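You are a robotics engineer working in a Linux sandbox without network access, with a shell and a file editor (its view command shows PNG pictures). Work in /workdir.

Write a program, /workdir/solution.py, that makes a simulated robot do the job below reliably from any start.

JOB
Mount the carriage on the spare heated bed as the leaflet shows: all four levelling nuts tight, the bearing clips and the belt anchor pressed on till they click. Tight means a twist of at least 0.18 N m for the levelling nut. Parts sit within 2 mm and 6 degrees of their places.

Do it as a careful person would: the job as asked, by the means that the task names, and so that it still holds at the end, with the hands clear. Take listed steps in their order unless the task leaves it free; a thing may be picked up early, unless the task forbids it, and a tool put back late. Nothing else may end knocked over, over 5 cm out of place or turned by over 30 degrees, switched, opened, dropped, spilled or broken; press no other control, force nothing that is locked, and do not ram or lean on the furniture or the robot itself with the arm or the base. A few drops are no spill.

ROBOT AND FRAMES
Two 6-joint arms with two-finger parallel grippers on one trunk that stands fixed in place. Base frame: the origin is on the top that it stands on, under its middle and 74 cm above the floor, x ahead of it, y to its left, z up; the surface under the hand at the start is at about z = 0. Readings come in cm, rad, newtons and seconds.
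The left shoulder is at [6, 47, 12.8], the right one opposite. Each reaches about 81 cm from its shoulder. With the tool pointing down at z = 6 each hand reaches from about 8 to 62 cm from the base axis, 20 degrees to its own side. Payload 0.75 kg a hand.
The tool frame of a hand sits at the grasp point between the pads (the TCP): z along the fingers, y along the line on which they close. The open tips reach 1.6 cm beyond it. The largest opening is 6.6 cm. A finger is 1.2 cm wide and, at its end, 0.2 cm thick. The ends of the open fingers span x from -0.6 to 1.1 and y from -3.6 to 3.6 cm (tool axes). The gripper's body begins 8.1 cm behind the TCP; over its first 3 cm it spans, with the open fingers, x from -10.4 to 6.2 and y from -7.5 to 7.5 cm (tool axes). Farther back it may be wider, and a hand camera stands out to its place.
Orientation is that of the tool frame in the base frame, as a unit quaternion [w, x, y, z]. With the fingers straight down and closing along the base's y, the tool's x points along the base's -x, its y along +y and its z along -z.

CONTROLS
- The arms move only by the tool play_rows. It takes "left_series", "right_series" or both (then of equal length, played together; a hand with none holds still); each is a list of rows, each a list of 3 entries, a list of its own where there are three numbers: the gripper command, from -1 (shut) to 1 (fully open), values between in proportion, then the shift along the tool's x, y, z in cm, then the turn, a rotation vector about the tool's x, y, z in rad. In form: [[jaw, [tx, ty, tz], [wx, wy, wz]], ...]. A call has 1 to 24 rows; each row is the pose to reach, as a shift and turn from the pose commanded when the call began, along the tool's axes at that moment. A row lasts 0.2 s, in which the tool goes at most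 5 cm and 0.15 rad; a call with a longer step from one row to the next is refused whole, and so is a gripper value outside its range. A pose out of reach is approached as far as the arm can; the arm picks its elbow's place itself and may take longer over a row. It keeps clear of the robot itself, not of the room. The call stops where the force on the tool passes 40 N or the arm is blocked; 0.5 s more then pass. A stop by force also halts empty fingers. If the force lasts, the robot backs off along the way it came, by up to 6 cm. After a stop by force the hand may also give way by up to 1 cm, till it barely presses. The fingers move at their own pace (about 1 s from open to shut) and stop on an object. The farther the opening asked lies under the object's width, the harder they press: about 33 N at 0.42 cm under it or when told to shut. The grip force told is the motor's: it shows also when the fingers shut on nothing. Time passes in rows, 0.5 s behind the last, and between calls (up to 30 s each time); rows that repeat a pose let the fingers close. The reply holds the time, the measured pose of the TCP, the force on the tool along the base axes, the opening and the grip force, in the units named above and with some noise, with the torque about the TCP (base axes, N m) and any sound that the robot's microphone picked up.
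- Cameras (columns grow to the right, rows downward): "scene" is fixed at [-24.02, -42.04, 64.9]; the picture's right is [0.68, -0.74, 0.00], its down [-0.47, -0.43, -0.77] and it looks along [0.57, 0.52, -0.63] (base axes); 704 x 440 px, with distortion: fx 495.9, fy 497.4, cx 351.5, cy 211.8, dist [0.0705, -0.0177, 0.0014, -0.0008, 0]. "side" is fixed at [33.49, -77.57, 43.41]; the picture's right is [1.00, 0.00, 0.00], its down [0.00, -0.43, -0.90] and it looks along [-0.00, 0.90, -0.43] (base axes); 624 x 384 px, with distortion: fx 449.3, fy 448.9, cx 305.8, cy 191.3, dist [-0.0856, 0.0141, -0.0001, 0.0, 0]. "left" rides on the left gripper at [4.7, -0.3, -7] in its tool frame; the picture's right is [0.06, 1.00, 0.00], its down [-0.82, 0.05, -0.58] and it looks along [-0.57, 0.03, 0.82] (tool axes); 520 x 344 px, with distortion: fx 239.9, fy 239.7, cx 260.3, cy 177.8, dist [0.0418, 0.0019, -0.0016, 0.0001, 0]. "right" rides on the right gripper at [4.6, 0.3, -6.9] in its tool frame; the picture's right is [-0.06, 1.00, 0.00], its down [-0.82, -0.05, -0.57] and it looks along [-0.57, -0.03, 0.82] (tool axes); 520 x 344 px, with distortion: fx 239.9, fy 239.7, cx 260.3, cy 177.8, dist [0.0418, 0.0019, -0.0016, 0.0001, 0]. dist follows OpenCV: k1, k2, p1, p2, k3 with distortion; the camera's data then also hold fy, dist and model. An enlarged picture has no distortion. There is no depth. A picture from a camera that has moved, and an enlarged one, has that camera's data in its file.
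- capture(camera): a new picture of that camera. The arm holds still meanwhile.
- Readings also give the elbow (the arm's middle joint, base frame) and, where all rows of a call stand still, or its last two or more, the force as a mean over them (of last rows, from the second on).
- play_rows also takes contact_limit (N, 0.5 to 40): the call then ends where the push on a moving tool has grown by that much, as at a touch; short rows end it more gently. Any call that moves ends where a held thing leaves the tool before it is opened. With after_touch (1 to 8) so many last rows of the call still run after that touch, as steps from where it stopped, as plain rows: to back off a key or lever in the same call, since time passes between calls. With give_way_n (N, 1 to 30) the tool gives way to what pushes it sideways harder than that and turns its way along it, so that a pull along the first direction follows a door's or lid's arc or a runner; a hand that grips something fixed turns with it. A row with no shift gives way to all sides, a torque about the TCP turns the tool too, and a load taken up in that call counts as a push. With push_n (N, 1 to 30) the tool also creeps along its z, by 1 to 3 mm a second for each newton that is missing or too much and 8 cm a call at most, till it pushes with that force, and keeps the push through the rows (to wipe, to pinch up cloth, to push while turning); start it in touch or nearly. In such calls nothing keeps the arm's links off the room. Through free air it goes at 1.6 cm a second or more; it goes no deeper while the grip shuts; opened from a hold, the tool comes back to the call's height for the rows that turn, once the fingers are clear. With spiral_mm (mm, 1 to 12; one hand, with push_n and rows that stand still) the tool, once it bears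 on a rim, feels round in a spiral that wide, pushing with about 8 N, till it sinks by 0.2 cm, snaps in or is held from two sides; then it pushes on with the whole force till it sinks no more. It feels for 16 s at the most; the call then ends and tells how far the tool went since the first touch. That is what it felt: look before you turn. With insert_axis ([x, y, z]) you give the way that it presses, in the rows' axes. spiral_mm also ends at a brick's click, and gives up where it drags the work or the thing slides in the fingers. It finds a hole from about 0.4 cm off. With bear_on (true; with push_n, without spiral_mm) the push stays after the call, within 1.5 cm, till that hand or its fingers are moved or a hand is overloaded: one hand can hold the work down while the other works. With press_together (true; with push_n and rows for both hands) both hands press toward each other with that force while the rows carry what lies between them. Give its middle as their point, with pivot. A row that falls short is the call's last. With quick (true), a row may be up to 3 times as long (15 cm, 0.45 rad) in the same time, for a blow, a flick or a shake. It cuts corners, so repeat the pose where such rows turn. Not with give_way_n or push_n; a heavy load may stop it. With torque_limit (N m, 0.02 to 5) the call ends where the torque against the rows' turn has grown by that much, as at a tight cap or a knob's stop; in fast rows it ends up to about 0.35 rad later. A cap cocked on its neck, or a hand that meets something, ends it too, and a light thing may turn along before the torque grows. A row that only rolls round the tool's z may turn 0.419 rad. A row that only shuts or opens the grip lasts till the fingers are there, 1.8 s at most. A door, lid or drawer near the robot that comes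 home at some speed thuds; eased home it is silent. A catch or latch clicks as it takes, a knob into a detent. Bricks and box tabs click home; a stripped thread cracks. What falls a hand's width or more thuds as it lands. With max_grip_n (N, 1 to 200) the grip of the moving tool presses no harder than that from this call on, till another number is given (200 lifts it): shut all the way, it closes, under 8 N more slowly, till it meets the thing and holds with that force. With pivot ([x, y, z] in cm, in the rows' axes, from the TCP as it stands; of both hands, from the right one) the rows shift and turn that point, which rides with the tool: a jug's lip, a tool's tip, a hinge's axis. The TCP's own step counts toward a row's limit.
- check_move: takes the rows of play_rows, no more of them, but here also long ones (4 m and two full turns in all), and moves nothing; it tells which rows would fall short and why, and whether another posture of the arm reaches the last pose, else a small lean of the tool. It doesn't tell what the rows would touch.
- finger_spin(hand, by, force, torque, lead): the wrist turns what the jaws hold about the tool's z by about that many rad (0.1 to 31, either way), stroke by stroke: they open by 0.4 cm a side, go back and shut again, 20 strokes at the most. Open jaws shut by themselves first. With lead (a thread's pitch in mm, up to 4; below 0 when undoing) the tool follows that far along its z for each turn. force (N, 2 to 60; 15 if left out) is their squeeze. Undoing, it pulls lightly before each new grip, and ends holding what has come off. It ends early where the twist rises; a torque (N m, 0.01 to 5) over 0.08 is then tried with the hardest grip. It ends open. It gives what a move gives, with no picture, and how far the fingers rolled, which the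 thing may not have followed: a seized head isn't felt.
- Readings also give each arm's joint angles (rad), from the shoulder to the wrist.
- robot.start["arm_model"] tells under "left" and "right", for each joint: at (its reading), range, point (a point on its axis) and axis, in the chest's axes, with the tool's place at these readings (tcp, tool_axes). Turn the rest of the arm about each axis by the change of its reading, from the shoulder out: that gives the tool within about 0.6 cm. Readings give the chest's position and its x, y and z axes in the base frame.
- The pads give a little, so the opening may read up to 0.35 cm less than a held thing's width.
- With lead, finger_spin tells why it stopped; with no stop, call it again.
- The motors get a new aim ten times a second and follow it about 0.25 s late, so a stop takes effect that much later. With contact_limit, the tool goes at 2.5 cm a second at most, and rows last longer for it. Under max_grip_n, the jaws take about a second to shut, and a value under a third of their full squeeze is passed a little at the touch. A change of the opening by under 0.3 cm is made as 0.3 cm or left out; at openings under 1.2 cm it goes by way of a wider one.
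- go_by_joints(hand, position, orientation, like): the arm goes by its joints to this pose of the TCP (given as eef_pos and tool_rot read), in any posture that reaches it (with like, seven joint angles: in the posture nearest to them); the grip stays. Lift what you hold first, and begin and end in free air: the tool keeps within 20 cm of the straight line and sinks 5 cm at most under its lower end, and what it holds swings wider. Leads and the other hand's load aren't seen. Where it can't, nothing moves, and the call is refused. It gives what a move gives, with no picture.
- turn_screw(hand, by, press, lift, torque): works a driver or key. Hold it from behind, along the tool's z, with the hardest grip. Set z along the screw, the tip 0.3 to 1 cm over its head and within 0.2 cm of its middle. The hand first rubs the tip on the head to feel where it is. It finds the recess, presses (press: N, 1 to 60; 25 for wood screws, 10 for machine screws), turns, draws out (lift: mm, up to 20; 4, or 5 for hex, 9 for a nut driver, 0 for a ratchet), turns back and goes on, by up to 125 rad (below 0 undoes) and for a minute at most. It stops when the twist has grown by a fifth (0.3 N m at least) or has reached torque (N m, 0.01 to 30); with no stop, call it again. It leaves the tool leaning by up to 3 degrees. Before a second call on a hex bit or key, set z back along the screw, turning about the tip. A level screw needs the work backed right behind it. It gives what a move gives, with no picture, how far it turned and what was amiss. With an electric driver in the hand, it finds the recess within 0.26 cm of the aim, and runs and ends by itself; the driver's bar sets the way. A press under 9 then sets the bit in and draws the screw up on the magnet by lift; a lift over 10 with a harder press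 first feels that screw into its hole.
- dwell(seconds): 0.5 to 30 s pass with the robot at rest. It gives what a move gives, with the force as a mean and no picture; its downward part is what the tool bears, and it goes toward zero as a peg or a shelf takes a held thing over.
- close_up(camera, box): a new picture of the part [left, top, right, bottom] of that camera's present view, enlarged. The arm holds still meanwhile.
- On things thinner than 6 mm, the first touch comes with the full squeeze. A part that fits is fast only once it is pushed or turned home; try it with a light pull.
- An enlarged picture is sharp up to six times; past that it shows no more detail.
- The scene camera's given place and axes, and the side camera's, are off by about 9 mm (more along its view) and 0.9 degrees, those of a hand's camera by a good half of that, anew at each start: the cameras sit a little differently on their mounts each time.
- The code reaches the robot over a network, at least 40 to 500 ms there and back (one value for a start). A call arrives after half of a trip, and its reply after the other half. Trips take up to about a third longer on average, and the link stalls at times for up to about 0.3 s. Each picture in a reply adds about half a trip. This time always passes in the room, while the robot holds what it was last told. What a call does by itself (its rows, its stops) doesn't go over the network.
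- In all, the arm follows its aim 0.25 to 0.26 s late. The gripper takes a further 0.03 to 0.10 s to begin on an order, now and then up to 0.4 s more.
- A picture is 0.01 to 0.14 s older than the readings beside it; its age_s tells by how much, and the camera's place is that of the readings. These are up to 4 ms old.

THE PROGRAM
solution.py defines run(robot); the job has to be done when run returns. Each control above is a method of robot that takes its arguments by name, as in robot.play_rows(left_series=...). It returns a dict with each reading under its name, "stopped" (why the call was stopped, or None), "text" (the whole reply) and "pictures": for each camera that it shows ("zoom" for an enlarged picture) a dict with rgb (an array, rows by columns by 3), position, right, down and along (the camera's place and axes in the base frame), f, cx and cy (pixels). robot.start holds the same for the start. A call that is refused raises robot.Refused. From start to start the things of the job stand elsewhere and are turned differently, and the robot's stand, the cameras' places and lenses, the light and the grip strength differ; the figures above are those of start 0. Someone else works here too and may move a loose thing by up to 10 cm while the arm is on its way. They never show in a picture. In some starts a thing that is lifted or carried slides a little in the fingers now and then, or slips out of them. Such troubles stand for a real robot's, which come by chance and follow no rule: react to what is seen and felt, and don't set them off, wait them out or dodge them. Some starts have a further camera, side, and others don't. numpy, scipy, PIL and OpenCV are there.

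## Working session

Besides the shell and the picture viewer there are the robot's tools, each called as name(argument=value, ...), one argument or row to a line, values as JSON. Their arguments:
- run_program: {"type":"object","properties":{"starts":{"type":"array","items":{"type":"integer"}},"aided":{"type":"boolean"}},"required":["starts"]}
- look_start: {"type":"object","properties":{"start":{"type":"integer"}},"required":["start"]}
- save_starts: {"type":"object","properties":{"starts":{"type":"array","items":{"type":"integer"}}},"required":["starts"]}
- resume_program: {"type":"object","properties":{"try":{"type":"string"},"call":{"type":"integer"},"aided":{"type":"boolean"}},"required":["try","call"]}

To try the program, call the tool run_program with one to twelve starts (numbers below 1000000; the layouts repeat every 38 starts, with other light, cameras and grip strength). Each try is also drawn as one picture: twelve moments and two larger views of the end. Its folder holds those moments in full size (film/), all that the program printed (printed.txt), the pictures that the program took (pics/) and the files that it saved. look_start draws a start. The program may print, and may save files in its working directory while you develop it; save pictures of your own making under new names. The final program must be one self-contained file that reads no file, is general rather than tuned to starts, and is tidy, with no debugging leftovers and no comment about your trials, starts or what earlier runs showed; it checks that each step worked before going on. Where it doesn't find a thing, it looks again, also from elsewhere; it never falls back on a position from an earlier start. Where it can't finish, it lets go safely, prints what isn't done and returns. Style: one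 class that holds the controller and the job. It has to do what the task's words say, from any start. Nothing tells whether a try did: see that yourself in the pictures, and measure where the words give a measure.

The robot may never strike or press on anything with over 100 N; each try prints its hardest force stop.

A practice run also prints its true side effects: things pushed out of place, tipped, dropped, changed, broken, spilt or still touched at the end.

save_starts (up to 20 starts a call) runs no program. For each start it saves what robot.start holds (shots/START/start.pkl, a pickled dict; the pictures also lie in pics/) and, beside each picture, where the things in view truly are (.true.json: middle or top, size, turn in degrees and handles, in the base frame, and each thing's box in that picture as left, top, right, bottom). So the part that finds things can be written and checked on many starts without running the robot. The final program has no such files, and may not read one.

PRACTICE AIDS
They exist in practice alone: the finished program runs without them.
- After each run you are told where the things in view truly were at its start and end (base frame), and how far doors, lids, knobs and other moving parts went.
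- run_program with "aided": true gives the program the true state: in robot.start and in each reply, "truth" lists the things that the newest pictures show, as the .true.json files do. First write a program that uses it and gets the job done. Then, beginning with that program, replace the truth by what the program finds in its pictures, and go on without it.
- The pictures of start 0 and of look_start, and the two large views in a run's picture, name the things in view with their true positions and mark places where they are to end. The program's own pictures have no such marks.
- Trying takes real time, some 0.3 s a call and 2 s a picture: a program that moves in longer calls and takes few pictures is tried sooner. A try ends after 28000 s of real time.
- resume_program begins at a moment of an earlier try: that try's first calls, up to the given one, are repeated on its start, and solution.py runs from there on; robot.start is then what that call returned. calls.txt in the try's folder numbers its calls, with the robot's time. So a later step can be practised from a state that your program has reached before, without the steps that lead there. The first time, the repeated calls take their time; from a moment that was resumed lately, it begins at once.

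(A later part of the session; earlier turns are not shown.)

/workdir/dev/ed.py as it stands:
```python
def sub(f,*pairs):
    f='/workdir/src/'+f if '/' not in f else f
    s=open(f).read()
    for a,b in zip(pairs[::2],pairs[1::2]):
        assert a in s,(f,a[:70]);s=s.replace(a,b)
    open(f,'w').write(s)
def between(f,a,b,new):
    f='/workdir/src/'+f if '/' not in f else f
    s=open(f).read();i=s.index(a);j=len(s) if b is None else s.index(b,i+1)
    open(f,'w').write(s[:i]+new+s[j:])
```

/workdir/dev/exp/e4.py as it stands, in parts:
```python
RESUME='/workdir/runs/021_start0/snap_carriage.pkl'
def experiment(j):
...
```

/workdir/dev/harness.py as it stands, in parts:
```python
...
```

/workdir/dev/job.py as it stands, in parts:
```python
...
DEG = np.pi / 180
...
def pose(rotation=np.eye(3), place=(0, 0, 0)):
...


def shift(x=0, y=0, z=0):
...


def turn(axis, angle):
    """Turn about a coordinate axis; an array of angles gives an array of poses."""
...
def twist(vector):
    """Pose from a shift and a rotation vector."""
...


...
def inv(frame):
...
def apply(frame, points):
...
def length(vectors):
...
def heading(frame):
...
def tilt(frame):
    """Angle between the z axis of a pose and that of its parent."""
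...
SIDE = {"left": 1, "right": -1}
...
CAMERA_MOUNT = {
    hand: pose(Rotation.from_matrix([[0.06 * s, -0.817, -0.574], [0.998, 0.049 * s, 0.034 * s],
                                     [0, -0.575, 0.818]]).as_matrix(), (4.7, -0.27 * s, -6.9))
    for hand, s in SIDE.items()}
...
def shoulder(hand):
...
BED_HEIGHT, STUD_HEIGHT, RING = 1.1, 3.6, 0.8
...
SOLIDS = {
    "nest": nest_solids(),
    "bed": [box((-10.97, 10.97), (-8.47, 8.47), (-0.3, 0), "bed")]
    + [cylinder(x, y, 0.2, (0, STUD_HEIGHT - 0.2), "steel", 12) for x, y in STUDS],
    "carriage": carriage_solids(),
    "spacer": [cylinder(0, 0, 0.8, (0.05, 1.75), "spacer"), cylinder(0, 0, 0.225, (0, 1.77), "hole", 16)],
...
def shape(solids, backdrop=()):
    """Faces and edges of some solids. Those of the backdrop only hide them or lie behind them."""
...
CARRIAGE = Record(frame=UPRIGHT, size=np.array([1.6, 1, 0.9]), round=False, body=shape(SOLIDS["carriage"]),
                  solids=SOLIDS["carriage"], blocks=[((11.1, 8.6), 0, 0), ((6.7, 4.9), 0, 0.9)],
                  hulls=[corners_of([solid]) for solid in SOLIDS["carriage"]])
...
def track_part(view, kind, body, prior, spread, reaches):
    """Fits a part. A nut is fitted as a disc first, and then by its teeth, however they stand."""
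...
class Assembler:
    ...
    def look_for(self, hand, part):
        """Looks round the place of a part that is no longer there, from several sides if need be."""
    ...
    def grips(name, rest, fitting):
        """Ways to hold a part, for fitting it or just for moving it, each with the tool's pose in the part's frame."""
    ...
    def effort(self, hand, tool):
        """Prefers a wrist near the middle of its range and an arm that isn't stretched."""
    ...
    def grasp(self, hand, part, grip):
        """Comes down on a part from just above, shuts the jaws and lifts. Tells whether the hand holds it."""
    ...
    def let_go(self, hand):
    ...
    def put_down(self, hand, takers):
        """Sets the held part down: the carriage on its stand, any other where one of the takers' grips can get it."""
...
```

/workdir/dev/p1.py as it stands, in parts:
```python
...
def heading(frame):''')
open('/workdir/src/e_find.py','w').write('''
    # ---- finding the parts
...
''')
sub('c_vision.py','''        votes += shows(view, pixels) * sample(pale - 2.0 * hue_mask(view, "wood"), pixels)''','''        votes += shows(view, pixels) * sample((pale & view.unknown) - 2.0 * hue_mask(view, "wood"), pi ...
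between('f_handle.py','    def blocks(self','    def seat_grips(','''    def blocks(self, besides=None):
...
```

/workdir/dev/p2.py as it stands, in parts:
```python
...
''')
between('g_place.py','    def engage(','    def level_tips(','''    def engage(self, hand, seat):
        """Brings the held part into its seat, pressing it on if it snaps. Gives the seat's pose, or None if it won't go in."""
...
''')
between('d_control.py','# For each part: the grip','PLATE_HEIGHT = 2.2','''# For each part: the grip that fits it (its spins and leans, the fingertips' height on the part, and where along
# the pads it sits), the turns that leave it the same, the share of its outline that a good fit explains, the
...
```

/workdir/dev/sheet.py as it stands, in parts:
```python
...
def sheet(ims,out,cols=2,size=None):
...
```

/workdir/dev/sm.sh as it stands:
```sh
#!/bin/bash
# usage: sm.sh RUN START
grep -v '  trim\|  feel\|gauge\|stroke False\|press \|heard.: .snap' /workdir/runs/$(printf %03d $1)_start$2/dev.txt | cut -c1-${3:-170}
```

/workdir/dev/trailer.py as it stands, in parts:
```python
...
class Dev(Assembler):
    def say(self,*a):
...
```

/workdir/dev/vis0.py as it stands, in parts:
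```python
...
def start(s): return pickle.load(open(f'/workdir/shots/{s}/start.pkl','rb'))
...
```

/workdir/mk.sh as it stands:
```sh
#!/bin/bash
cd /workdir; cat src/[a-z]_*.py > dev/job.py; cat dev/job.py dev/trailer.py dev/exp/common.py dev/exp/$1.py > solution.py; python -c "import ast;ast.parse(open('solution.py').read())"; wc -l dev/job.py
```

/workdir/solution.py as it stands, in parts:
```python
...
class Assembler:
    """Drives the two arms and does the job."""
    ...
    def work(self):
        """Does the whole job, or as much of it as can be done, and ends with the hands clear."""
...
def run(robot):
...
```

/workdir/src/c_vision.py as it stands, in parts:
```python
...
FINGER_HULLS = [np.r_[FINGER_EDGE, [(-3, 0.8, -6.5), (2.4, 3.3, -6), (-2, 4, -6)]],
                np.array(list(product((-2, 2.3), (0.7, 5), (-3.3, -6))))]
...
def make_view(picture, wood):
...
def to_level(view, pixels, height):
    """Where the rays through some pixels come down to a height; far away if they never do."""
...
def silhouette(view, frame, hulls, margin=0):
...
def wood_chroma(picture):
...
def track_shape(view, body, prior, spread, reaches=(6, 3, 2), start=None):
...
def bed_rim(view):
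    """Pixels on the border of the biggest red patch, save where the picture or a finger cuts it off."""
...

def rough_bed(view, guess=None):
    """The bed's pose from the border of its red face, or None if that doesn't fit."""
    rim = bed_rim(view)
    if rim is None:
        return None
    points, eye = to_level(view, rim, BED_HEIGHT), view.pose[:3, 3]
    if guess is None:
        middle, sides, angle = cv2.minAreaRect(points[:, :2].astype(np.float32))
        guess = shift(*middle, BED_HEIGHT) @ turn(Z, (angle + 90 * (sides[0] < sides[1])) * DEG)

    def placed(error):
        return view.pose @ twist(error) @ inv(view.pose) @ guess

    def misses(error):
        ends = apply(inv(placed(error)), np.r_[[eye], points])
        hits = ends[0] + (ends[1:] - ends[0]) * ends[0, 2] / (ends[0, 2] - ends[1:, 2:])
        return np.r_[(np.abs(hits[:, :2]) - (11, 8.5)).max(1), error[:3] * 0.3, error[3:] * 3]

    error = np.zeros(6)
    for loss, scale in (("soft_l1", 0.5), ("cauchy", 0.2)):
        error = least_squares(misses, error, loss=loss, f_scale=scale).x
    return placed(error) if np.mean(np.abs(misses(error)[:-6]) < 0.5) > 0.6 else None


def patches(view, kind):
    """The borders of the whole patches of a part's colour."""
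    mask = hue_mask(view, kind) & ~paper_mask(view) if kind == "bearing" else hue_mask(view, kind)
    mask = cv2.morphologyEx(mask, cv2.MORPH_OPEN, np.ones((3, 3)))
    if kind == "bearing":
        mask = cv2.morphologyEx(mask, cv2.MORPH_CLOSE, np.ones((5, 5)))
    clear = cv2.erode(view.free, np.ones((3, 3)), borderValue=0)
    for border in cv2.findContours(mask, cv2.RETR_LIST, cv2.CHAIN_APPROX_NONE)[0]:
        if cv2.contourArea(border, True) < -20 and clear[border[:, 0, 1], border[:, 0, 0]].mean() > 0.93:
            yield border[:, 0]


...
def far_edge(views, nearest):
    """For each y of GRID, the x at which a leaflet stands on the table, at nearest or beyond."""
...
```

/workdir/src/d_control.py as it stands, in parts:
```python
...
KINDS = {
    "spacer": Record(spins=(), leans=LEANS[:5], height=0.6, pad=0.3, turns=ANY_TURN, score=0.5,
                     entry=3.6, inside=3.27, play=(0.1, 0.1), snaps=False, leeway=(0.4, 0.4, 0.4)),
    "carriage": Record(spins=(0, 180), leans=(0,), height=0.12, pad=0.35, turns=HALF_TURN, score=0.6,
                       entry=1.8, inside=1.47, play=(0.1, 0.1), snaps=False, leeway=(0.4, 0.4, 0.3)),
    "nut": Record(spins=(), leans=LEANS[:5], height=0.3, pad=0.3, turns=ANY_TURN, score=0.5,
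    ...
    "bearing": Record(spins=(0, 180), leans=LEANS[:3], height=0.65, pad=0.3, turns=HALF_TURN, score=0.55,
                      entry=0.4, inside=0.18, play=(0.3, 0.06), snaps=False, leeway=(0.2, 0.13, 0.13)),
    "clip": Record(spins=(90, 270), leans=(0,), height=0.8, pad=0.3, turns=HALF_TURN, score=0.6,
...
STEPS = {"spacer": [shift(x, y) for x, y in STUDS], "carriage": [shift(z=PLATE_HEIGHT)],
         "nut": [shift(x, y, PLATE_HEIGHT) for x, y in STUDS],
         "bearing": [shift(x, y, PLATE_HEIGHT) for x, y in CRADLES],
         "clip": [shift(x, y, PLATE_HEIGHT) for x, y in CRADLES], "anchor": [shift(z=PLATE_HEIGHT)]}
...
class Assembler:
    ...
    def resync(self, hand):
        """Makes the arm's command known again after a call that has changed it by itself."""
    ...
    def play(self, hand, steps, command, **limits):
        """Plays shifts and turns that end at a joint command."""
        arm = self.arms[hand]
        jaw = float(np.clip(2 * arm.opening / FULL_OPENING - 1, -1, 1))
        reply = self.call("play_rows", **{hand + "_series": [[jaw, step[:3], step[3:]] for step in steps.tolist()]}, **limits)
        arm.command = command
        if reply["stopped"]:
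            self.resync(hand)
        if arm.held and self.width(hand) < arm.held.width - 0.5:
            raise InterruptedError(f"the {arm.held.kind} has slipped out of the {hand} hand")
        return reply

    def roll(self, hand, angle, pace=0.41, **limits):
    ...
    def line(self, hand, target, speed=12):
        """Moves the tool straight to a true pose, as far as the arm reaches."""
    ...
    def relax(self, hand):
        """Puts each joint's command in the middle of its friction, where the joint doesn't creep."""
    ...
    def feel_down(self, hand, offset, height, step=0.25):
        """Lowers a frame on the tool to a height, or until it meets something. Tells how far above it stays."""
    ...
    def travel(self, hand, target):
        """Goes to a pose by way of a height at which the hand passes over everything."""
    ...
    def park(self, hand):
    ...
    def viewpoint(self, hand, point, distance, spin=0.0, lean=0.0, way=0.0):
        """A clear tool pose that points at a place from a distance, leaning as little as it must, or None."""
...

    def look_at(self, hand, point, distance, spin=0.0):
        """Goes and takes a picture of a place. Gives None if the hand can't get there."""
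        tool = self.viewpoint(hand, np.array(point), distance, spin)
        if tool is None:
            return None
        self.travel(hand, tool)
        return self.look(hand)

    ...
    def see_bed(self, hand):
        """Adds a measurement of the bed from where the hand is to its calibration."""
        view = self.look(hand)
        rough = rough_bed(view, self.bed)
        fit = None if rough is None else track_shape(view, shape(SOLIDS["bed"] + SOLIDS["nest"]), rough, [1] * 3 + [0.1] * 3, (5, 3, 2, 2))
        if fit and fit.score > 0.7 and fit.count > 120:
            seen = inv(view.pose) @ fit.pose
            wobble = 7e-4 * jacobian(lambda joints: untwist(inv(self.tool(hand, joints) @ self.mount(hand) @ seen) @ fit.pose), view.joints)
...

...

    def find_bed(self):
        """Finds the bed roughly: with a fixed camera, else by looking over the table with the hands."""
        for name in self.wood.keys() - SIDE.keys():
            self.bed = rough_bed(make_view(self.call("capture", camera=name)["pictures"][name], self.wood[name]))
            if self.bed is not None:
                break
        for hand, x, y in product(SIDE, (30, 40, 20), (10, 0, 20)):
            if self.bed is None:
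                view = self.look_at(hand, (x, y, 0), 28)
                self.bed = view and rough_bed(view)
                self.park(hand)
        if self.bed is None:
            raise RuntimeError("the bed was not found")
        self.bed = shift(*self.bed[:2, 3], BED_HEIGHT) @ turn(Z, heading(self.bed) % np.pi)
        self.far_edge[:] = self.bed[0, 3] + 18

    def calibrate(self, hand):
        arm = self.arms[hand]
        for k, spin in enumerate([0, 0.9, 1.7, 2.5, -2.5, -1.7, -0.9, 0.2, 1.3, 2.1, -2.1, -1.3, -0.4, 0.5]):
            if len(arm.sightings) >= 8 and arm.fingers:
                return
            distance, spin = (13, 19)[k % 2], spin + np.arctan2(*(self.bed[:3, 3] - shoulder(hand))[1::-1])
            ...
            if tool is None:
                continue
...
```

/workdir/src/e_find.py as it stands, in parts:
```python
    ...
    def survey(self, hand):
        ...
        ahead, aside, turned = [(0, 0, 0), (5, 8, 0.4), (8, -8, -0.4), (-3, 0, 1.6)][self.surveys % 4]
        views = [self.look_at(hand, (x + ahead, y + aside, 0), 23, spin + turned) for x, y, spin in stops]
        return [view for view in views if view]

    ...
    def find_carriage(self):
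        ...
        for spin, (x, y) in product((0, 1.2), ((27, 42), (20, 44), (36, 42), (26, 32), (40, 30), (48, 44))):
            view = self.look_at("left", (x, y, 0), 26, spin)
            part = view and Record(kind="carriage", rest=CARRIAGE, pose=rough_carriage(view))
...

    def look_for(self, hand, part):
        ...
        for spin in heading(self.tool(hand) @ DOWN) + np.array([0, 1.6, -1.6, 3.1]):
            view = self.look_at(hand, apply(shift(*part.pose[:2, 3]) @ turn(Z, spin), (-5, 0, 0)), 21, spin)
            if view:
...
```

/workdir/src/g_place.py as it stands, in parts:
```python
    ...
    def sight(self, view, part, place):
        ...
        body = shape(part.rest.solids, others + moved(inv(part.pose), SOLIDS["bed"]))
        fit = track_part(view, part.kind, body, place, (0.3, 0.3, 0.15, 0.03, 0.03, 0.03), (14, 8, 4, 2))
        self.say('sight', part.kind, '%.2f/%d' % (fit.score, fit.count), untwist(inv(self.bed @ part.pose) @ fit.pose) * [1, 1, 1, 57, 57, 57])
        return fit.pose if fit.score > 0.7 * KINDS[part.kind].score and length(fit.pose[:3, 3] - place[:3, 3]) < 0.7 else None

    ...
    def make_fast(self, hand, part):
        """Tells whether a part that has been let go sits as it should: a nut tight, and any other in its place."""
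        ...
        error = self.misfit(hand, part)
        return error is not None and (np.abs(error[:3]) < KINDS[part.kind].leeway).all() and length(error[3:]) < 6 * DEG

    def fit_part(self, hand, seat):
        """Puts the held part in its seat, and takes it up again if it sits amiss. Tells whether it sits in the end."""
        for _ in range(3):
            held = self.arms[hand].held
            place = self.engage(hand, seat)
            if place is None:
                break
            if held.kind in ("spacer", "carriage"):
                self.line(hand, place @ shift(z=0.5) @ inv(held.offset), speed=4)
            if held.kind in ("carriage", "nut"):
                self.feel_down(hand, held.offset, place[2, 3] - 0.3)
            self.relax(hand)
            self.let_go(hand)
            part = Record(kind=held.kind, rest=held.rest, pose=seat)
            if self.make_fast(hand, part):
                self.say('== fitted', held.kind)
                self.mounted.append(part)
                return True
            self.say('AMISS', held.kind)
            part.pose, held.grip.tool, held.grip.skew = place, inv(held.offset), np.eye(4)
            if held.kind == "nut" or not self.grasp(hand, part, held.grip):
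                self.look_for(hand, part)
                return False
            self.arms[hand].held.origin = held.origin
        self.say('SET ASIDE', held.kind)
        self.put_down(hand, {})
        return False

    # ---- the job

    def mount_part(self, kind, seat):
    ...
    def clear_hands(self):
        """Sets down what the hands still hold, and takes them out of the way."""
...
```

```bash
cd /workdir/dev; cat > p3.py <<'E'
from ed import *
between('g_place.py','    def fit_part(','    # ---- the job','''    def fit_part(self, hand, seat):
        """Puts the held part in its seat. Tells whether it sits there; if not, it goes back on the table."""
        held = self.arms[hand].held
        place = self.engage(hand, seat)
        if place is not None:
            if held.kind in ("spacer", "carriage"):
                self.line(hand, place @ shift(z=0.5) @ inv(held.offset), speed=4)
            if held.kind in ("carriage", "nut"):
                self.feel_down(hand, held.offset, place[2, 3] - 0.3)
            self.relax(hand)
            self.let_go(hand)
            part = Record(kind=held.kind, rest=held.rest, pose=seat)
            if self.make_fast(hand, part):
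                self.say('== fitted', held.kind)
                self.mounted.append(part)
                return True
            self.say('AMISS', held.kind)
            part.pose, held.grip.tool, held.grip.skew = place, inv(held.offset), np.eye(4)
            if held.kind == "nut" or not self.grasp(hand, part, held.grip):
                self.look_for(hand, part)
                return False
            self.arms[hand].held.origin = held.origin
        self.say('SET ASIDE', held.kind)
        self.put_down(hand, {})
        return False

''')
sub('g_place.py','''        fit = track_part(view, part.kind, body, place, (0.3, 0.3, 0.15, 0.03, 0.03, 0.03), (14, 8, 4, 2))
''','''        # A bearing that has caught on a stop of its cradle shows that by its slant.
        turns = (0.15, 0.001, 0.01) if part.kind == "bearing" else (0.03, 0.03, 0.03)
        fit = track_part(view, part.kind, body, place, (0.3, 0.3, 0.15, *turns), (14, 8, 4, 2))
''','''length(error[3:]) < 6 * DEG''','''tilt(twist(error)) < 3.3 * DEG''')
sub('d_control.py','leeway=(0.2, 0.13, 0.13)','leeway=(0.25, 0.16, 0.2)')
E
python p3.py; cat >> exp/e5.py <<'E'
E
cat > exp/e5.py <<'E'
RESUME='/workdir/runs/021_start0/snap_carriage.pkl'
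def experiment(j):
    j.robot.n=240;j.clicks=0;j.surveys=1
    for p in j.parts: p.range=getattr(p,'range',0)
    # take the carriage off again, put it back on its stand, and mount it anew
    c=j.mounted.pop();part=Record(kind='carriage',rest=CARRIAGE,pose=j.bed@c.pose)
    g=min(j.grips('carriage',CARRIAGE,True),key=lambda g:j.effort('left',part.pose@g.tool))
    j.arms['left'].opening=2.3;j.travel('left',shift(z=2)@part.pose@g.tool)
    j.say(j.grasp('left',part,g));j.arms['left'].held.origin=shift(35.9,36.7,1.65)@turn(Z,0)
    j.put_down('left',{});j.mount_part('carriage',STEPS['carriage'][0])
    eng=j.engage;todo=[]
    def engage(hand,seat):
        if todo:
            d=todo.pop();K=KINDS['bearing'];K.inside=0.45
            r=eng(hand,seat@shift(y=d));K.inside=0.18
            if r is None: return r
            sgn=np.sign((inv(j.bed@seat)@r)[0,0]);return r@shift(y=-d*sgn)
        return eng(hand,seat)
    j.engage=engage
    for k,d in ((0,0.2),(1,-0.17)):
        todo.append(d);j.mount_part('bearing',STEPS['bearing'][k])
    j.clear_hands()
E
cd ..; ./mk.sh e5
```

```text
1714 dev/job.py
```

resume_program(
  try="021_start0",
  call=240,
)

```text
start 0: the program ran to its end; ended at 832 s after 281 calls; force stops 0; side effects: none; picture: runs/038_start0/film.png
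truly, at the start (base frame, cm): bed carriage middle [35.9, 36.7, 1.9], turned 180.0 degrees; silicone spacer middle [19.2, -1.1, 0.9], turned 89.0 degrees; linear bearing middle [22.8, -21.1, 0.7], turned 86.0 degrees; silicone spacer middle [45.9, -17.6, 0.9], turned 175.0 degrees; linear bearing middle [41.6, -12.2, 0.7], turned 26.0 degrees; silicone spacer middle [8.8, -14.0, 0.9], turned -115.0 degrees; linear bearing middle [48.3, 18.5, 0.7], turned -29.0 degrees; silicone spacer middle [23.2, -14.0, 0.9], turned -141.0 degrees; linear bearing middle [55.9, -11.7, 0.7], turned 67.0 degrees; levelling nut middle [48.4, 0.2, 0.5], turned -101.0 degrees; levelling nut middle [21.1, -31.1, 0.5], turned 8.0 degrees; levelling nut middle [54.4, -17.6, 0.5], turned 127.0 degrees; levelling nut middle [46.4, -23.8, 0.5], turned -53.0 degrees; bearing clip middle [17.3, 3.2, 1.0], turned -65.0 degrees; bearing clip middle [22.3, -7.3, 1.0], turned -76.0 degrees; bearing clip middle [19.1, -16.5, 1.0], turned -76.0 degrees
truly, at the end (base frame, cm): bed carriage middle [34.7, 8.2, 3.6], turned -90.0 degrees; silicone spacer middle [42.3, 18.1, 2.0], turned 112.0 degrees; linear bearing middle [22.8, -21.1, 0.7], turned 86.0 degrees; silicone spacer middle [27.3, -2.0, 2.0], turned -172.0 degrees; linear bearing middle [38.2, 3.0, 4.0], turned -90.0 degrees; silicone spacer middle [42.3, -1.9, 2.0], turned -142.0 degrees; linear bearing middle [31.3, 13.4, 4.0], turned -90.0 degrees; silicone spacer middle [27.2, 18.1, 2.0], turned -128.0 degrees; linear bearing middle [55.9, -11.7, 0.7], turned 67.0 degrees; levelling nut middle [48.4, 0.2, 0.5], turned -101.0 degrees; levelling nut middle [21.1, -31.1, 0.5], turned 8.0 degrees; levelling nut middle [54.4, -17.6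, 0.5], turned 127.0 degrees; levelling nut middle [46.4, -23.8, 0.5], turned -53.0 degrees; bearing clip middle [17.3, 3.2, 1.0], turned -65.0 degrees; bearing clip middle [22.3, -7.3, 1.0], turned -76.0 degrees; bearing clip middle [19.1, -16.5, 1.0], turned -76.0 degrees
press None stops None
```

```bash
cd /workdir/dev; ./sm.sh 38 0; cat ../runs/038_start0/printed.txt
```

```text
[250 425s] picked carriage [34.34  8.12  3.3 ] [0.31 0.02 1.76] 0.95 left (0, 180) [0. 0. 0.]
[251 427s] True
[282 480s] picked carriage [36.14 36.73  1.56] [ 0.3  -0.03  1.69] 0.95 left (0, 0) [0. 0. 0.]
[299 507s] stop 1.39 [0. 0.] [ 0.01 -0.03 -1.39]
[307 517s] sight carriage 0.77/223 [ 0.16  0.04 -0.03  0.16 -0.03  0.08]
[307 517s] misfit carriage 1.00/13 [ 0.08  0.05 -0.01  0.08  0.02  0.01]
[307 517s] == fitted carriage
[324 544s] picked bearing [ 41.11 -12.08  -0.05] [ 0.42 -0.04  2.41] 2.28 right (-10, 0) [0. 0. 0.]
[342 569s] stop 0.48 [0. 0.] [-0.12 -0.04 -0.46]
[349 577s] stop 0.30 [0.   0.04] [-0.06  0.07 -0.29]
[353 582s] sight bearing 1.00/49 [ 0.24  0.4   0.08  7.62 -0.01 -0.09]
[353 582s] misfit bearing 0.76/299 [ 0.08  0.33  0.14  7.68  0.27 -0.22]
[353 582s] AMISS bearing
[360 592s] picked bearing [37.67  3.11  3.29] [ 0.37 -0.03  2.61] 2.31 right (-10, 0) [0. 0. 0.]
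[361 594s] SET ASIDE bearing
[389 642s] picked bearing [14.02 -2.5  -0.03] [ 0.12 -0.07  2.25] 2.28 left (0, 180) [0. 0. 0.]
[407 672s] stop 0.24 [0. 0.] [ 0.08 -0.05 -0.24]
[418 685s] stop 0.04 [ 0.   -0.04] [-0.08  0.   -0.04]
[422 690s] sight bearing 1.00/60 [ 0.25  0.   -0.07  0.25  0.   -0.01]
[422 690s] misfit bearing 0.75/214 [ 0.04 -0.03 -0.04  0.18  0.32 -0.34]
[422 690s] == fitted bearing
[437 714s] picked bearing [47.91 18.67 -0.08] [0.45 0.05 2.41] 2.28 left (-10, 180) [0. 0. 0.]
[455 739s] stop 0.38 [0. 0.] [ 0.07  0.23 -0.39]
[459 744s] sight bearing 1.00/67 [ 0.05 -0.4   0.06 -6.79 -0.   -0.15]
[459 744s] misfit bearing 0.73/309 [-0.04 -0.44  0.06 -6.71 -0.14 -0.15]
[459 744s] AMISS bearing
[468 756s] picked bearing [30.91 13.35  3.27] [ 0.51 -0.09  2.39] 2.35 left (-10, 180) [0. 0. 0.]
[469 758s] SET ASIDE bearing
[498 798s] picked bearing [14.17 -1.95  0.04] [ 0.27 -0.08  2.34] 2.28 left (0, 180) [0. 0. 0.]
[513 818s] stop 0.10 [0. 0.] [ 0.01 -0.02 -0.1 ]
[517 823s] sight bearing 1.00/68 [ 0.06  0.06 -0.03  0.43 -0.    0.03]
[517 823s] misfit bearing 0.72/216 [-0.02  0.01 -0.02  0.48 -0.1  -0.03]
[517 823s] == fitted bearing
press None stops None
```

```bash
cd /workdir; cat > clean.sh <<'E'
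#!/bin/bash
cd /workdir; cat src/[a-z]_*.py | grep -v '^ *self\.say(' > solution.py
printf '\n\ndef run(robot):\n    Assembler(robot).work()\n' >> solution.py
python -c "import solution" && wc -l solution.py; grep -n 'say\|traceback' solution.py
E
chmod +x clean.sh; ./clean.sh; python -m pyflakes solution.py 2>&1 | head
```

```text
1700 solution.py
python3.13: No module named pyflakes
```

run_program(
  starts=[42],
)

```text
start 42: the program ran to its end; ended at 97 s after 37 calls; force stops 0; side effects: none; picture: runs/039_start42/film.png
truly, at the start (base frame, cm): bed carriage middle [29.1, 41.7, 1.5], turned 165.0 degrees; silicone spacer middle [13.8, 7.4, 0.9], turned -135.0 degrees; linear bearing middle [27.4, -14.4, 0.7], turned 135.0 degrees; silicone spacer middle [18.9, 6.2, 0.9], turned 130.0 degrees; linear bearing middle [47.2, -7.4, 0.7], turned -159.0 degrees; silicone spacer middle [17.5, -25.8, 0.9], turned -17.0 degrees; linear bearing middle [21.6, -16.8, 0.7], turned -44.0 degrees; silicone spacer middle [46.1, -25.1, 0.9], turned 97.0 degrees; linear bearing middle [52.5, 0.8, 0.7], turned -25.0 degrees; levelling nut middle [44.8, -15.5, 0.5], turned -22.0 degrees; levelling nut middle [17.7, 17.1, 0.5], turned -131.0 degrees; levelling nut middle [6.9, -12.5, 0.5], turned 23.0 degrees; levelling nut middle [51.9, -26.2, 0.5], turned 155.0 degrees; bearing clip middle [64.9, -19.3, 1.0], turned 165.0 degrees; bearing clip middle [48.5, 15.6, 1.0], turned -146.0 degrees; bearing clip middle [25.5, -8.5, 1.0], turned 125.0 degrees
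truly, at the end (base frame, cm): bed carriage middle [29.1, 41.7, 1.5], turned 165.0 degrees; silicone spacer middle [13.8, 7.4, 0.9], turned -135.0 degrees; linear bearing middle [27.4, -14.4, 0.7], turned 135.0 degrees; silicone spacer middle [18.9, 6.2, 0.9], turned 130.0 degrees; linear bearing middle [47.2, -7.4, 0.7], turned -159.0 degrees; silicone spacer middle [17.5, -25.8, 0.9], turned -17.0 degrees; linear bearing middle [21.6, -16.8, 0.7], turned -44.0 degrees; silicone spacer middle [46.1, -25.1, 0.9], turned 97.0 degrees; linear bearing middle [52.5, 0.8, 0.7], turned -25.0 degrees; levelling nut middle [44.8, -15.5, 0.5], turned -22.0 degrees; levelling nut middle [17.7, 17.1, 0.5], turned -131.0 degrees; levelling nut middle [6.9, -12.5, 0.5], turned 23.0 degrees; levelling nut middle [51.9, -26.2, 0.5], turned 155.0 degrees; bearing clip middle [64.9, -19.3, 1.0], turned 165.0 degrees; bearing clip middle [25.5, -8.5, 1.0], turned 125.0 degrees; bearing clip middle [28.0, -20.3, 1.0], turned -89.0 degrees
Not done: the left arm could not be calibrated on the bed. Still to be mounted: {'spacer': 4, 'carriage': 1, 'nut': 4, 'bearing': 4, 'clip': 4, 'anchor': 1}
```

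```bash
cd /workdir/runs/039_start42; ls pics; python - <<'E'
import sys,glob,cv2;sys.path.insert(0,'/workdir/dev')
from sheet import sheet
F=sorted(glob.glob('pics/*.png'));ims=[]
for f in F[:16]:
    im=cv2.resize(cv2.imread(f),(400,264));cv2.putText(im,f[5:-4],(5,20),0,.6,(255,255,255),2);ims.append(im)
sheet(ims,'/workdir/v/a.png',4)
E
```

```text
000_left.json
000_left.png
000_right.json
000_right.png
000_scene.json
000_scene.png
000_side.json
000_side.png
006_scene.json
006_scene.png
008_left.json
008_left.png
009_left.json
009_left.png
012_left.json
012_left.png
014_left.json
014_left.png
017_left.json
017_left.png
024_left.json
024_left.png
027_left.json
027_left.png
030_left.json
030_left.png
032_left.json
032_left.png
035_left.json
035_left.png
037_left.json
037_left.png
043_left.json
043_left.png
045_left.json
045_left.png
```

View /workdir/v/a.png

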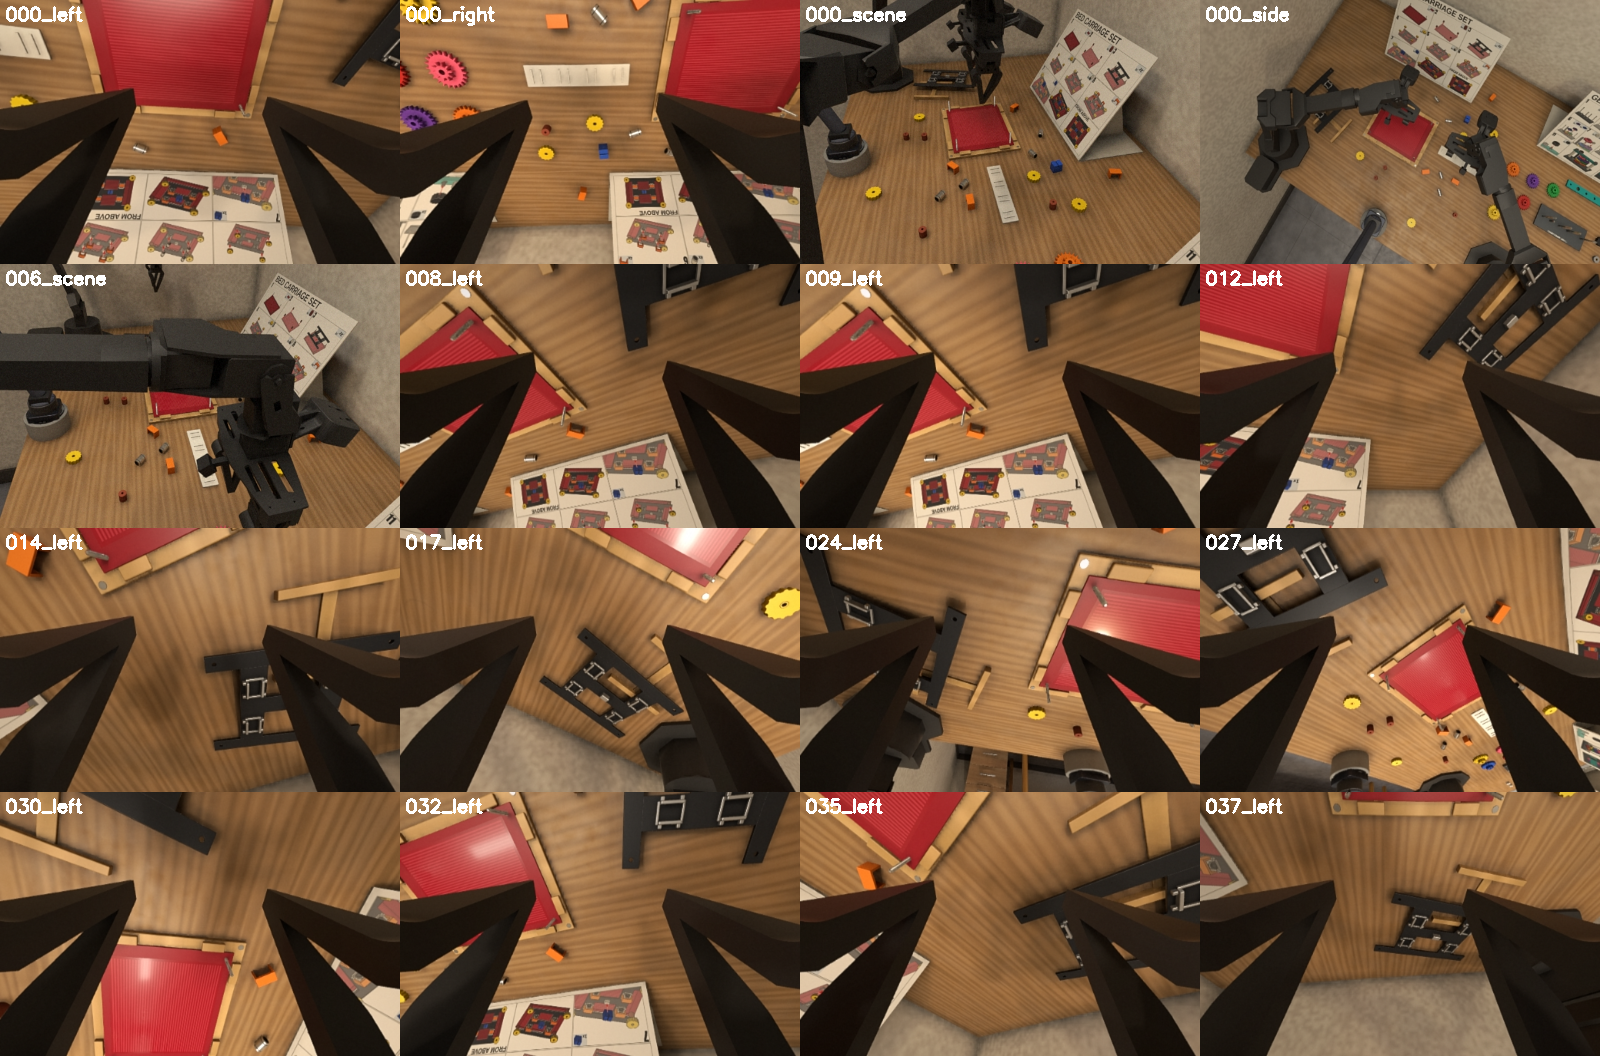

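```bash
cd /workdir/dev; cat > p4.py <<'E'
from ed import *
between('c_vision.py','def rough_bed(','def patches(','''def red_places(view):
    """The two poses that the bed may have if it is the biggest red patch of a picture; none without such a patch."""
    rim = bed_rim(view)
    if rim is None:
        return []
    middle, _, angle = cv2.minAreaRect(to_level(view, rim, BED_HEIGHT)[:, :2].astype(np.float32))
    return [shift(*middle, BED_HEIGHT) @ turn(Z, (angle + more) * DEG) for more in (0, 90)]


def fit_bed(view, guess):
    """Fits the bed, first to the border of its red face and then by all its edges. Gives None if it doesn't fit."""
    rim = bed_rim(view)
    if rim is None:
        return None
    points = np.r_[[view.pose[:3, 3]], to_level(view, rim, BED_HEIGHT)]

    def placed(error):
        return view.pose @ twist(error) @ inv(view.pose) @ guess

    def misses(error):
        ends = apply(inv(placed(error)), points)
        hits = ends[0] + (ends[1:] - ends[0]) * ends[0, 2] / (ends[0, 2] - ends[1:, 2:])
        return np.r_[(np.abs(hits[:, :2]) - (11, 8.5)).max(1), error[:3] * 0.3, error[3:] * 3]

    error = np.zeros(6)
    for loss, scale in (("soft_l1", 0.5), ("cauchy", 0.2)):
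        error = least_squares(misses, error, loss=loss, f_scale=scale).x
    if np.mean(np.abs(misses(error)[:-6]) < 0.5) < 0.6:
        return None
    fit = track_shape(view, shape(SOLIDS["bed"] + SOLIDS["nest"]), placed(error), [1] * 3 + [0.1] * 3, (5, 3, 2, 2))
    return fit if fit.score > 0.7 and fit.count > 120 else None


''')
sub('d_control.py','''        rough = rough_bed(view, self.bed)
        fit = None if rough is None else track_shape(view, shape(SOLIDS["bed"] + SOLIDS["nest"]), rough, [1] * 3 + [0.1] * 3, (5, 3, 2, 2))
        if fit and fit.score > 0.7 and fit.count > 120:
''','''        fit = fit_bed(view, self.bed)
        if fit:
''','''    def look_at(self, hand, point, distance, spin=0.0):
        """Goes and takes a picture of a place. Gives None if the hand can't get there."""
        tool = self.viewpoint(hand, np.array(point), distance, spin)
''','''    def look_at(self, hand, place, distance, spin=0.0, short=0):
        """Goes and takes a picture of a place, pointing so far short of it. Gives None if the hand can't get there."""
        tool = self.viewpoint(hand, apply(shift(*place[:2]) @ turn(Z, spin), (-short, 0, 0)), distance, spin)
''')
between('d_control.py','    def find_bed(','    def calibrate(','''    def find_bed(self):
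        """Finds the bed with the left hand: where the first pictures show red, or else here and there on the table."""
        views = [make_view(picture, self.wood[name]) for name, picture in self.pictures.items()]
        places = [guess[:2, 3] for view in views for guess in red_places(view)[:1]]
        places = [place for place in places if length(place - shoulder("left")[:2]) < 65]
        for place, spin in product(places + list(product((32, 22, 42), (10, 25, -5))), (0, -0.8)):
            for _ in range(2):
                view = self.look_at("left", place, 23, spin, 7)
                guesses = red_places(view) if view else []
                fits = [fit for fit in (fit_bed(view, guess) for guess in guesses) if fit and tilt(fit.pose) < 0.2]
                if fits:
                    bed = max(fits, key=lambda fit: fit.count).pose
                    self.bed = shift(*bed[:2, 3], BED_HEIGHT) @ turn(Z, heading(bed) % np.pi)
                    self.far_edge[:] = self.bed[0, 3] + 18
                    return
                if not guesses:
                    break
                place = guesses[0][:2, 3]
        raise RuntimeError("the bed was not found")

''')
sub('d_control.py','guesses = red_places(view) if view else []','reds = red_places(view) if view else []','for guess in guesses) if fit','for guess in reds) if fit','if not guesses:','if not reds:','place = guesses[0][:2, 3]','place = reds[0][:2, 3]')
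sub('e_find.py','self.look_at(hand, (x + ahead, y + aside, 0), 23','self.look_at(hand, (x + ahead, y + aside), 23','self.look_at("left", (x, y, 0), 26','self.look_at("left", (x, y), 26','self.look_at(hand, apply(shift(*part.pose[:2, 3]) @ turn(Z, spin), (-5, 0, 0)), 21, spin)','self.look_at(hand, part.pose[:2, 3], 21, spin, 5)')
sub('g_place.py','''            self.resync(hand)
        for hand in SIDE:
            self.park(hand)
        self.find_bed()
''','''            self.resync(hand)
        self.park("right")
        self.find_bed()
''')
E
python p4.py; cd ..; ./mk.sh full; cd dev; cat > t9.py <<'E'
from off import *
for s in range(38):
    st=pickle.load(open(f'shots/{s}/start.pkl','rb'));P=st['pictures'];o=[]
    for n,p in P.items():
        v=make_view(p,wood_chroma(p));r=red_places(v);o.append('%s %s'%(n[:2],r[0][:2,3].round(0) if r else None))
        if n=='left':
            v.tool=v.pose@inv(CAMERA_MOUNT['left']);hulls=[(hull+(0,3.3,0))*(1,side,1) for hull in FINGER_HULLS for side in(-1,1)];v.free=1-silhouette(v,v.tool,hulls,6)
            fs=[fit_bed(v,g) for g in red_places(v)];F=[f and '%s %.0f t%.0f %.2f/%d'%(f.pose[:3,3].round(1),heading(f.pose)*57.3%180,tilt(f.pose)*57,f.score,f.count) for f in fs]
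    print(s,*o,F)
E
python t9.py
```

```text
1725 dev/job.py
0 sc [33.  8.] ri [38.  6.] le [36.  7.] si [35.  9.] [None, '[35.4  7.4  0.9] 90 t2 0.90/171']
1 sc [31. 15.] ri [35.  6.] le [32. 15.] si [31. 12.] [None, '[30.7 15.2  0.5] 91 t4 0.90/173']
2 sc [28. 17.] ri [36.  5.] le [36. 13.] si [29. 14.] [None, '[30.  13.2  0.8] 88 t1 0.90/184']
3 sc [36.  7.] ri [39.  5.] le [35.  8.] si [35.  7.] ['[33.2  7.8  1.7] 88 t2 0.86/156', None]
4 sc [35.  6.] ri [40.  3.] le [34.  7.] si [32.  5.] [None, '[33.5  7.5  1.4] 90 t1 0.81/141']
5 sc [29. 19.] ri [36. 15.] le [37. 21.] si [31. 18.] [None, None]
6 sc [35. 11.] ri [37.  3.] le [36.  7.] si [36.  9.] [None, '[35.9  7.4  1. ] 91 t1 0.96/171']
7 sc [38.  7.] ri [43.  0.] le [36.  8.] si [35.  6.] ['[35.3  7.7  0.8] 85 t2 0.95/142', None]
8 sc [28. 18.] ri [37. 14.] le [32. 18.] si [30. 19.] ['[29.3 18.   1.2] 85 t1 0.97/185', None]
9 sc [35.  9.] ri [38.  3.] le [35.  6.] si [35.  8.] ['[34.5  6.6  1.1] 86 t2 0.92/155', None]
10 sc [35. 11.] ri [34.  8.] le [36.  6.] si [35.  5.] ['[34.7  6.1  1.5] 87 t2 0.92/159', None]
11 sc [28. 15.] ri [37.  8.] le [31. 12.] si [30. 13.] [None, '[30.7 12.3  0.8] 92 t1 0.91/156']
12 sc [32. 21.] ri [32. 16.] le [37. 21.] si [31. 19.] [None, None]
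13 sc [34.  7.] ri [37.  8.] le [34.  8.] si [36. 10.] ['[34.1  7.7  0.7] 89 t2 0.94/235', None]
14 sc [32.  9.] ri [38.  4.] le [37.  7.] si [ 36. -39.] [None, None]
15 sc [32.  6.] ri [37.  8.] le [35.  7.] si [34.  8.] [None, '[33.8  6.5  0.7] 90 t3 0.89/165']
16 sc [33.  8.] ri [39.  3.] le [36.  9.] si [34.  7.] [None, '[36.   8.8  0.8] 95 t1 0.87/187']
17 sc [29. 14.] ri [38.  8.] le [33. 14.] si [30. 14.] [None, '[29.4 13.7  0.9] 90 t2 0.96/183']
18 sc [33.  7.] ri [39.  2.] le [37. 11.] si [35.  9.] ['[36.8 10.   0. ] 88 t6 0.89/247', None]
19 sc [35.  7.] ri [39.  4.] le [34. 11.] si [34.  7.] ['[34.  10.4  0.9] 88 t4 0.79/170', None]
20 sc [35.  8.] ri [38.  4.] le [35.  6.] si [41.  7.] ['[32.7  6.6  2.2] 87 t4 0.88/155', None]
21 sc [36. 18.] ri [34. 18.] le [35. 16.] si [34. 17.] [None, '[33.9 16.1  1.7] 92 t5 0.93/146']
22 sc [ 35. -41.] ri [35.  7.] le [38.  9.] si [33.  8.] [None, '[34.7  8.4  0.5] 91 t2 0.95/192']
23 sc [35.  9.] ri [36.  8.] le [37.  9.] si [36.  9.] ['[35.3  9.   1. ] 88 t2 0.98/158', None]
24 sc [33. 12.] ri [42.  0.] le [36.  9.] si [36.  7.] ['[36.2  9.2  0. ] 86 t3 0.88/163', None]
25 sc [34. 13.] ri [41. -4.] le [34.  9.] si [34.  8.] ['[33.5  8.8  1.5] 90 t2 0.93/325', None]
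26 sc [35.  9.] ri [37.  6.] le [35.  8.] si [34.  8.] ['[34.6  8.1 -0.1] 88 t3 0.92/165', None]
27 sc [37.  9.] ri [37.  6.] le [35.  9.] si [34.  7.] ['[34.7  8.8  1.9] 89 t2 0.87/232', None]
28 sc [30. 13.] ri [37.  7.] le [35. 12.] si [29. 12.] [None, '[28.5 12.4  2.1] 90 t4 0.92/182']
29 sc [36. 16.] ri [39.  9.] le [38. 17.] si [35. 19.] [None, '[35.5 17.2  1.8] 92 t2 0.98/163']
30 sc [28. 15.] ri [36.  9.] le [31. 18.] si [29. 17.] [None, '[29.5 17.6  0.2] 90 t1 0.98/176']
31 sc [35. 10.] ri [34.  5.] le [35.  8.] si [35.  8.] ['[34.6  7.9  1.1] 86 t0 0.96/164', None]
32 sc [36.  8.] ri [40.  5.] le [35.  8.] si [35.  7.] ['[34.6  7.6  1. ] 88 t1 0.85/159', None]
33 sc [36.  4.] ri [38.  2.] le [36. 11.] si [34.  8.] ['[36.2 10.1 -0.3] 89 t5 0.90/228', None]
34 sc [34.  9.] ri [36.  6.] le [36.  7.] si None ['[35.8  7.   1.1] 87 t3 0.88/198', None]
35 sc [36.  9.] ri [40.  4.] le [35.  7.] si [36.  8.] ['[33.2  7.2  2. ] 88 t3 0.96/164', None]
36 sc [31.  8.] ri [38.  3.] le [35.  7.] si [34.  9.] ['[35.   7.6  1.9] 88 t1 0.91/175', None]
37 sc [34.  5.] ri [39.  4.] le [36.  7.] si [36. 10.] [None, '[36.2  7.5  0.6] 92 t2 0.92/191']
```

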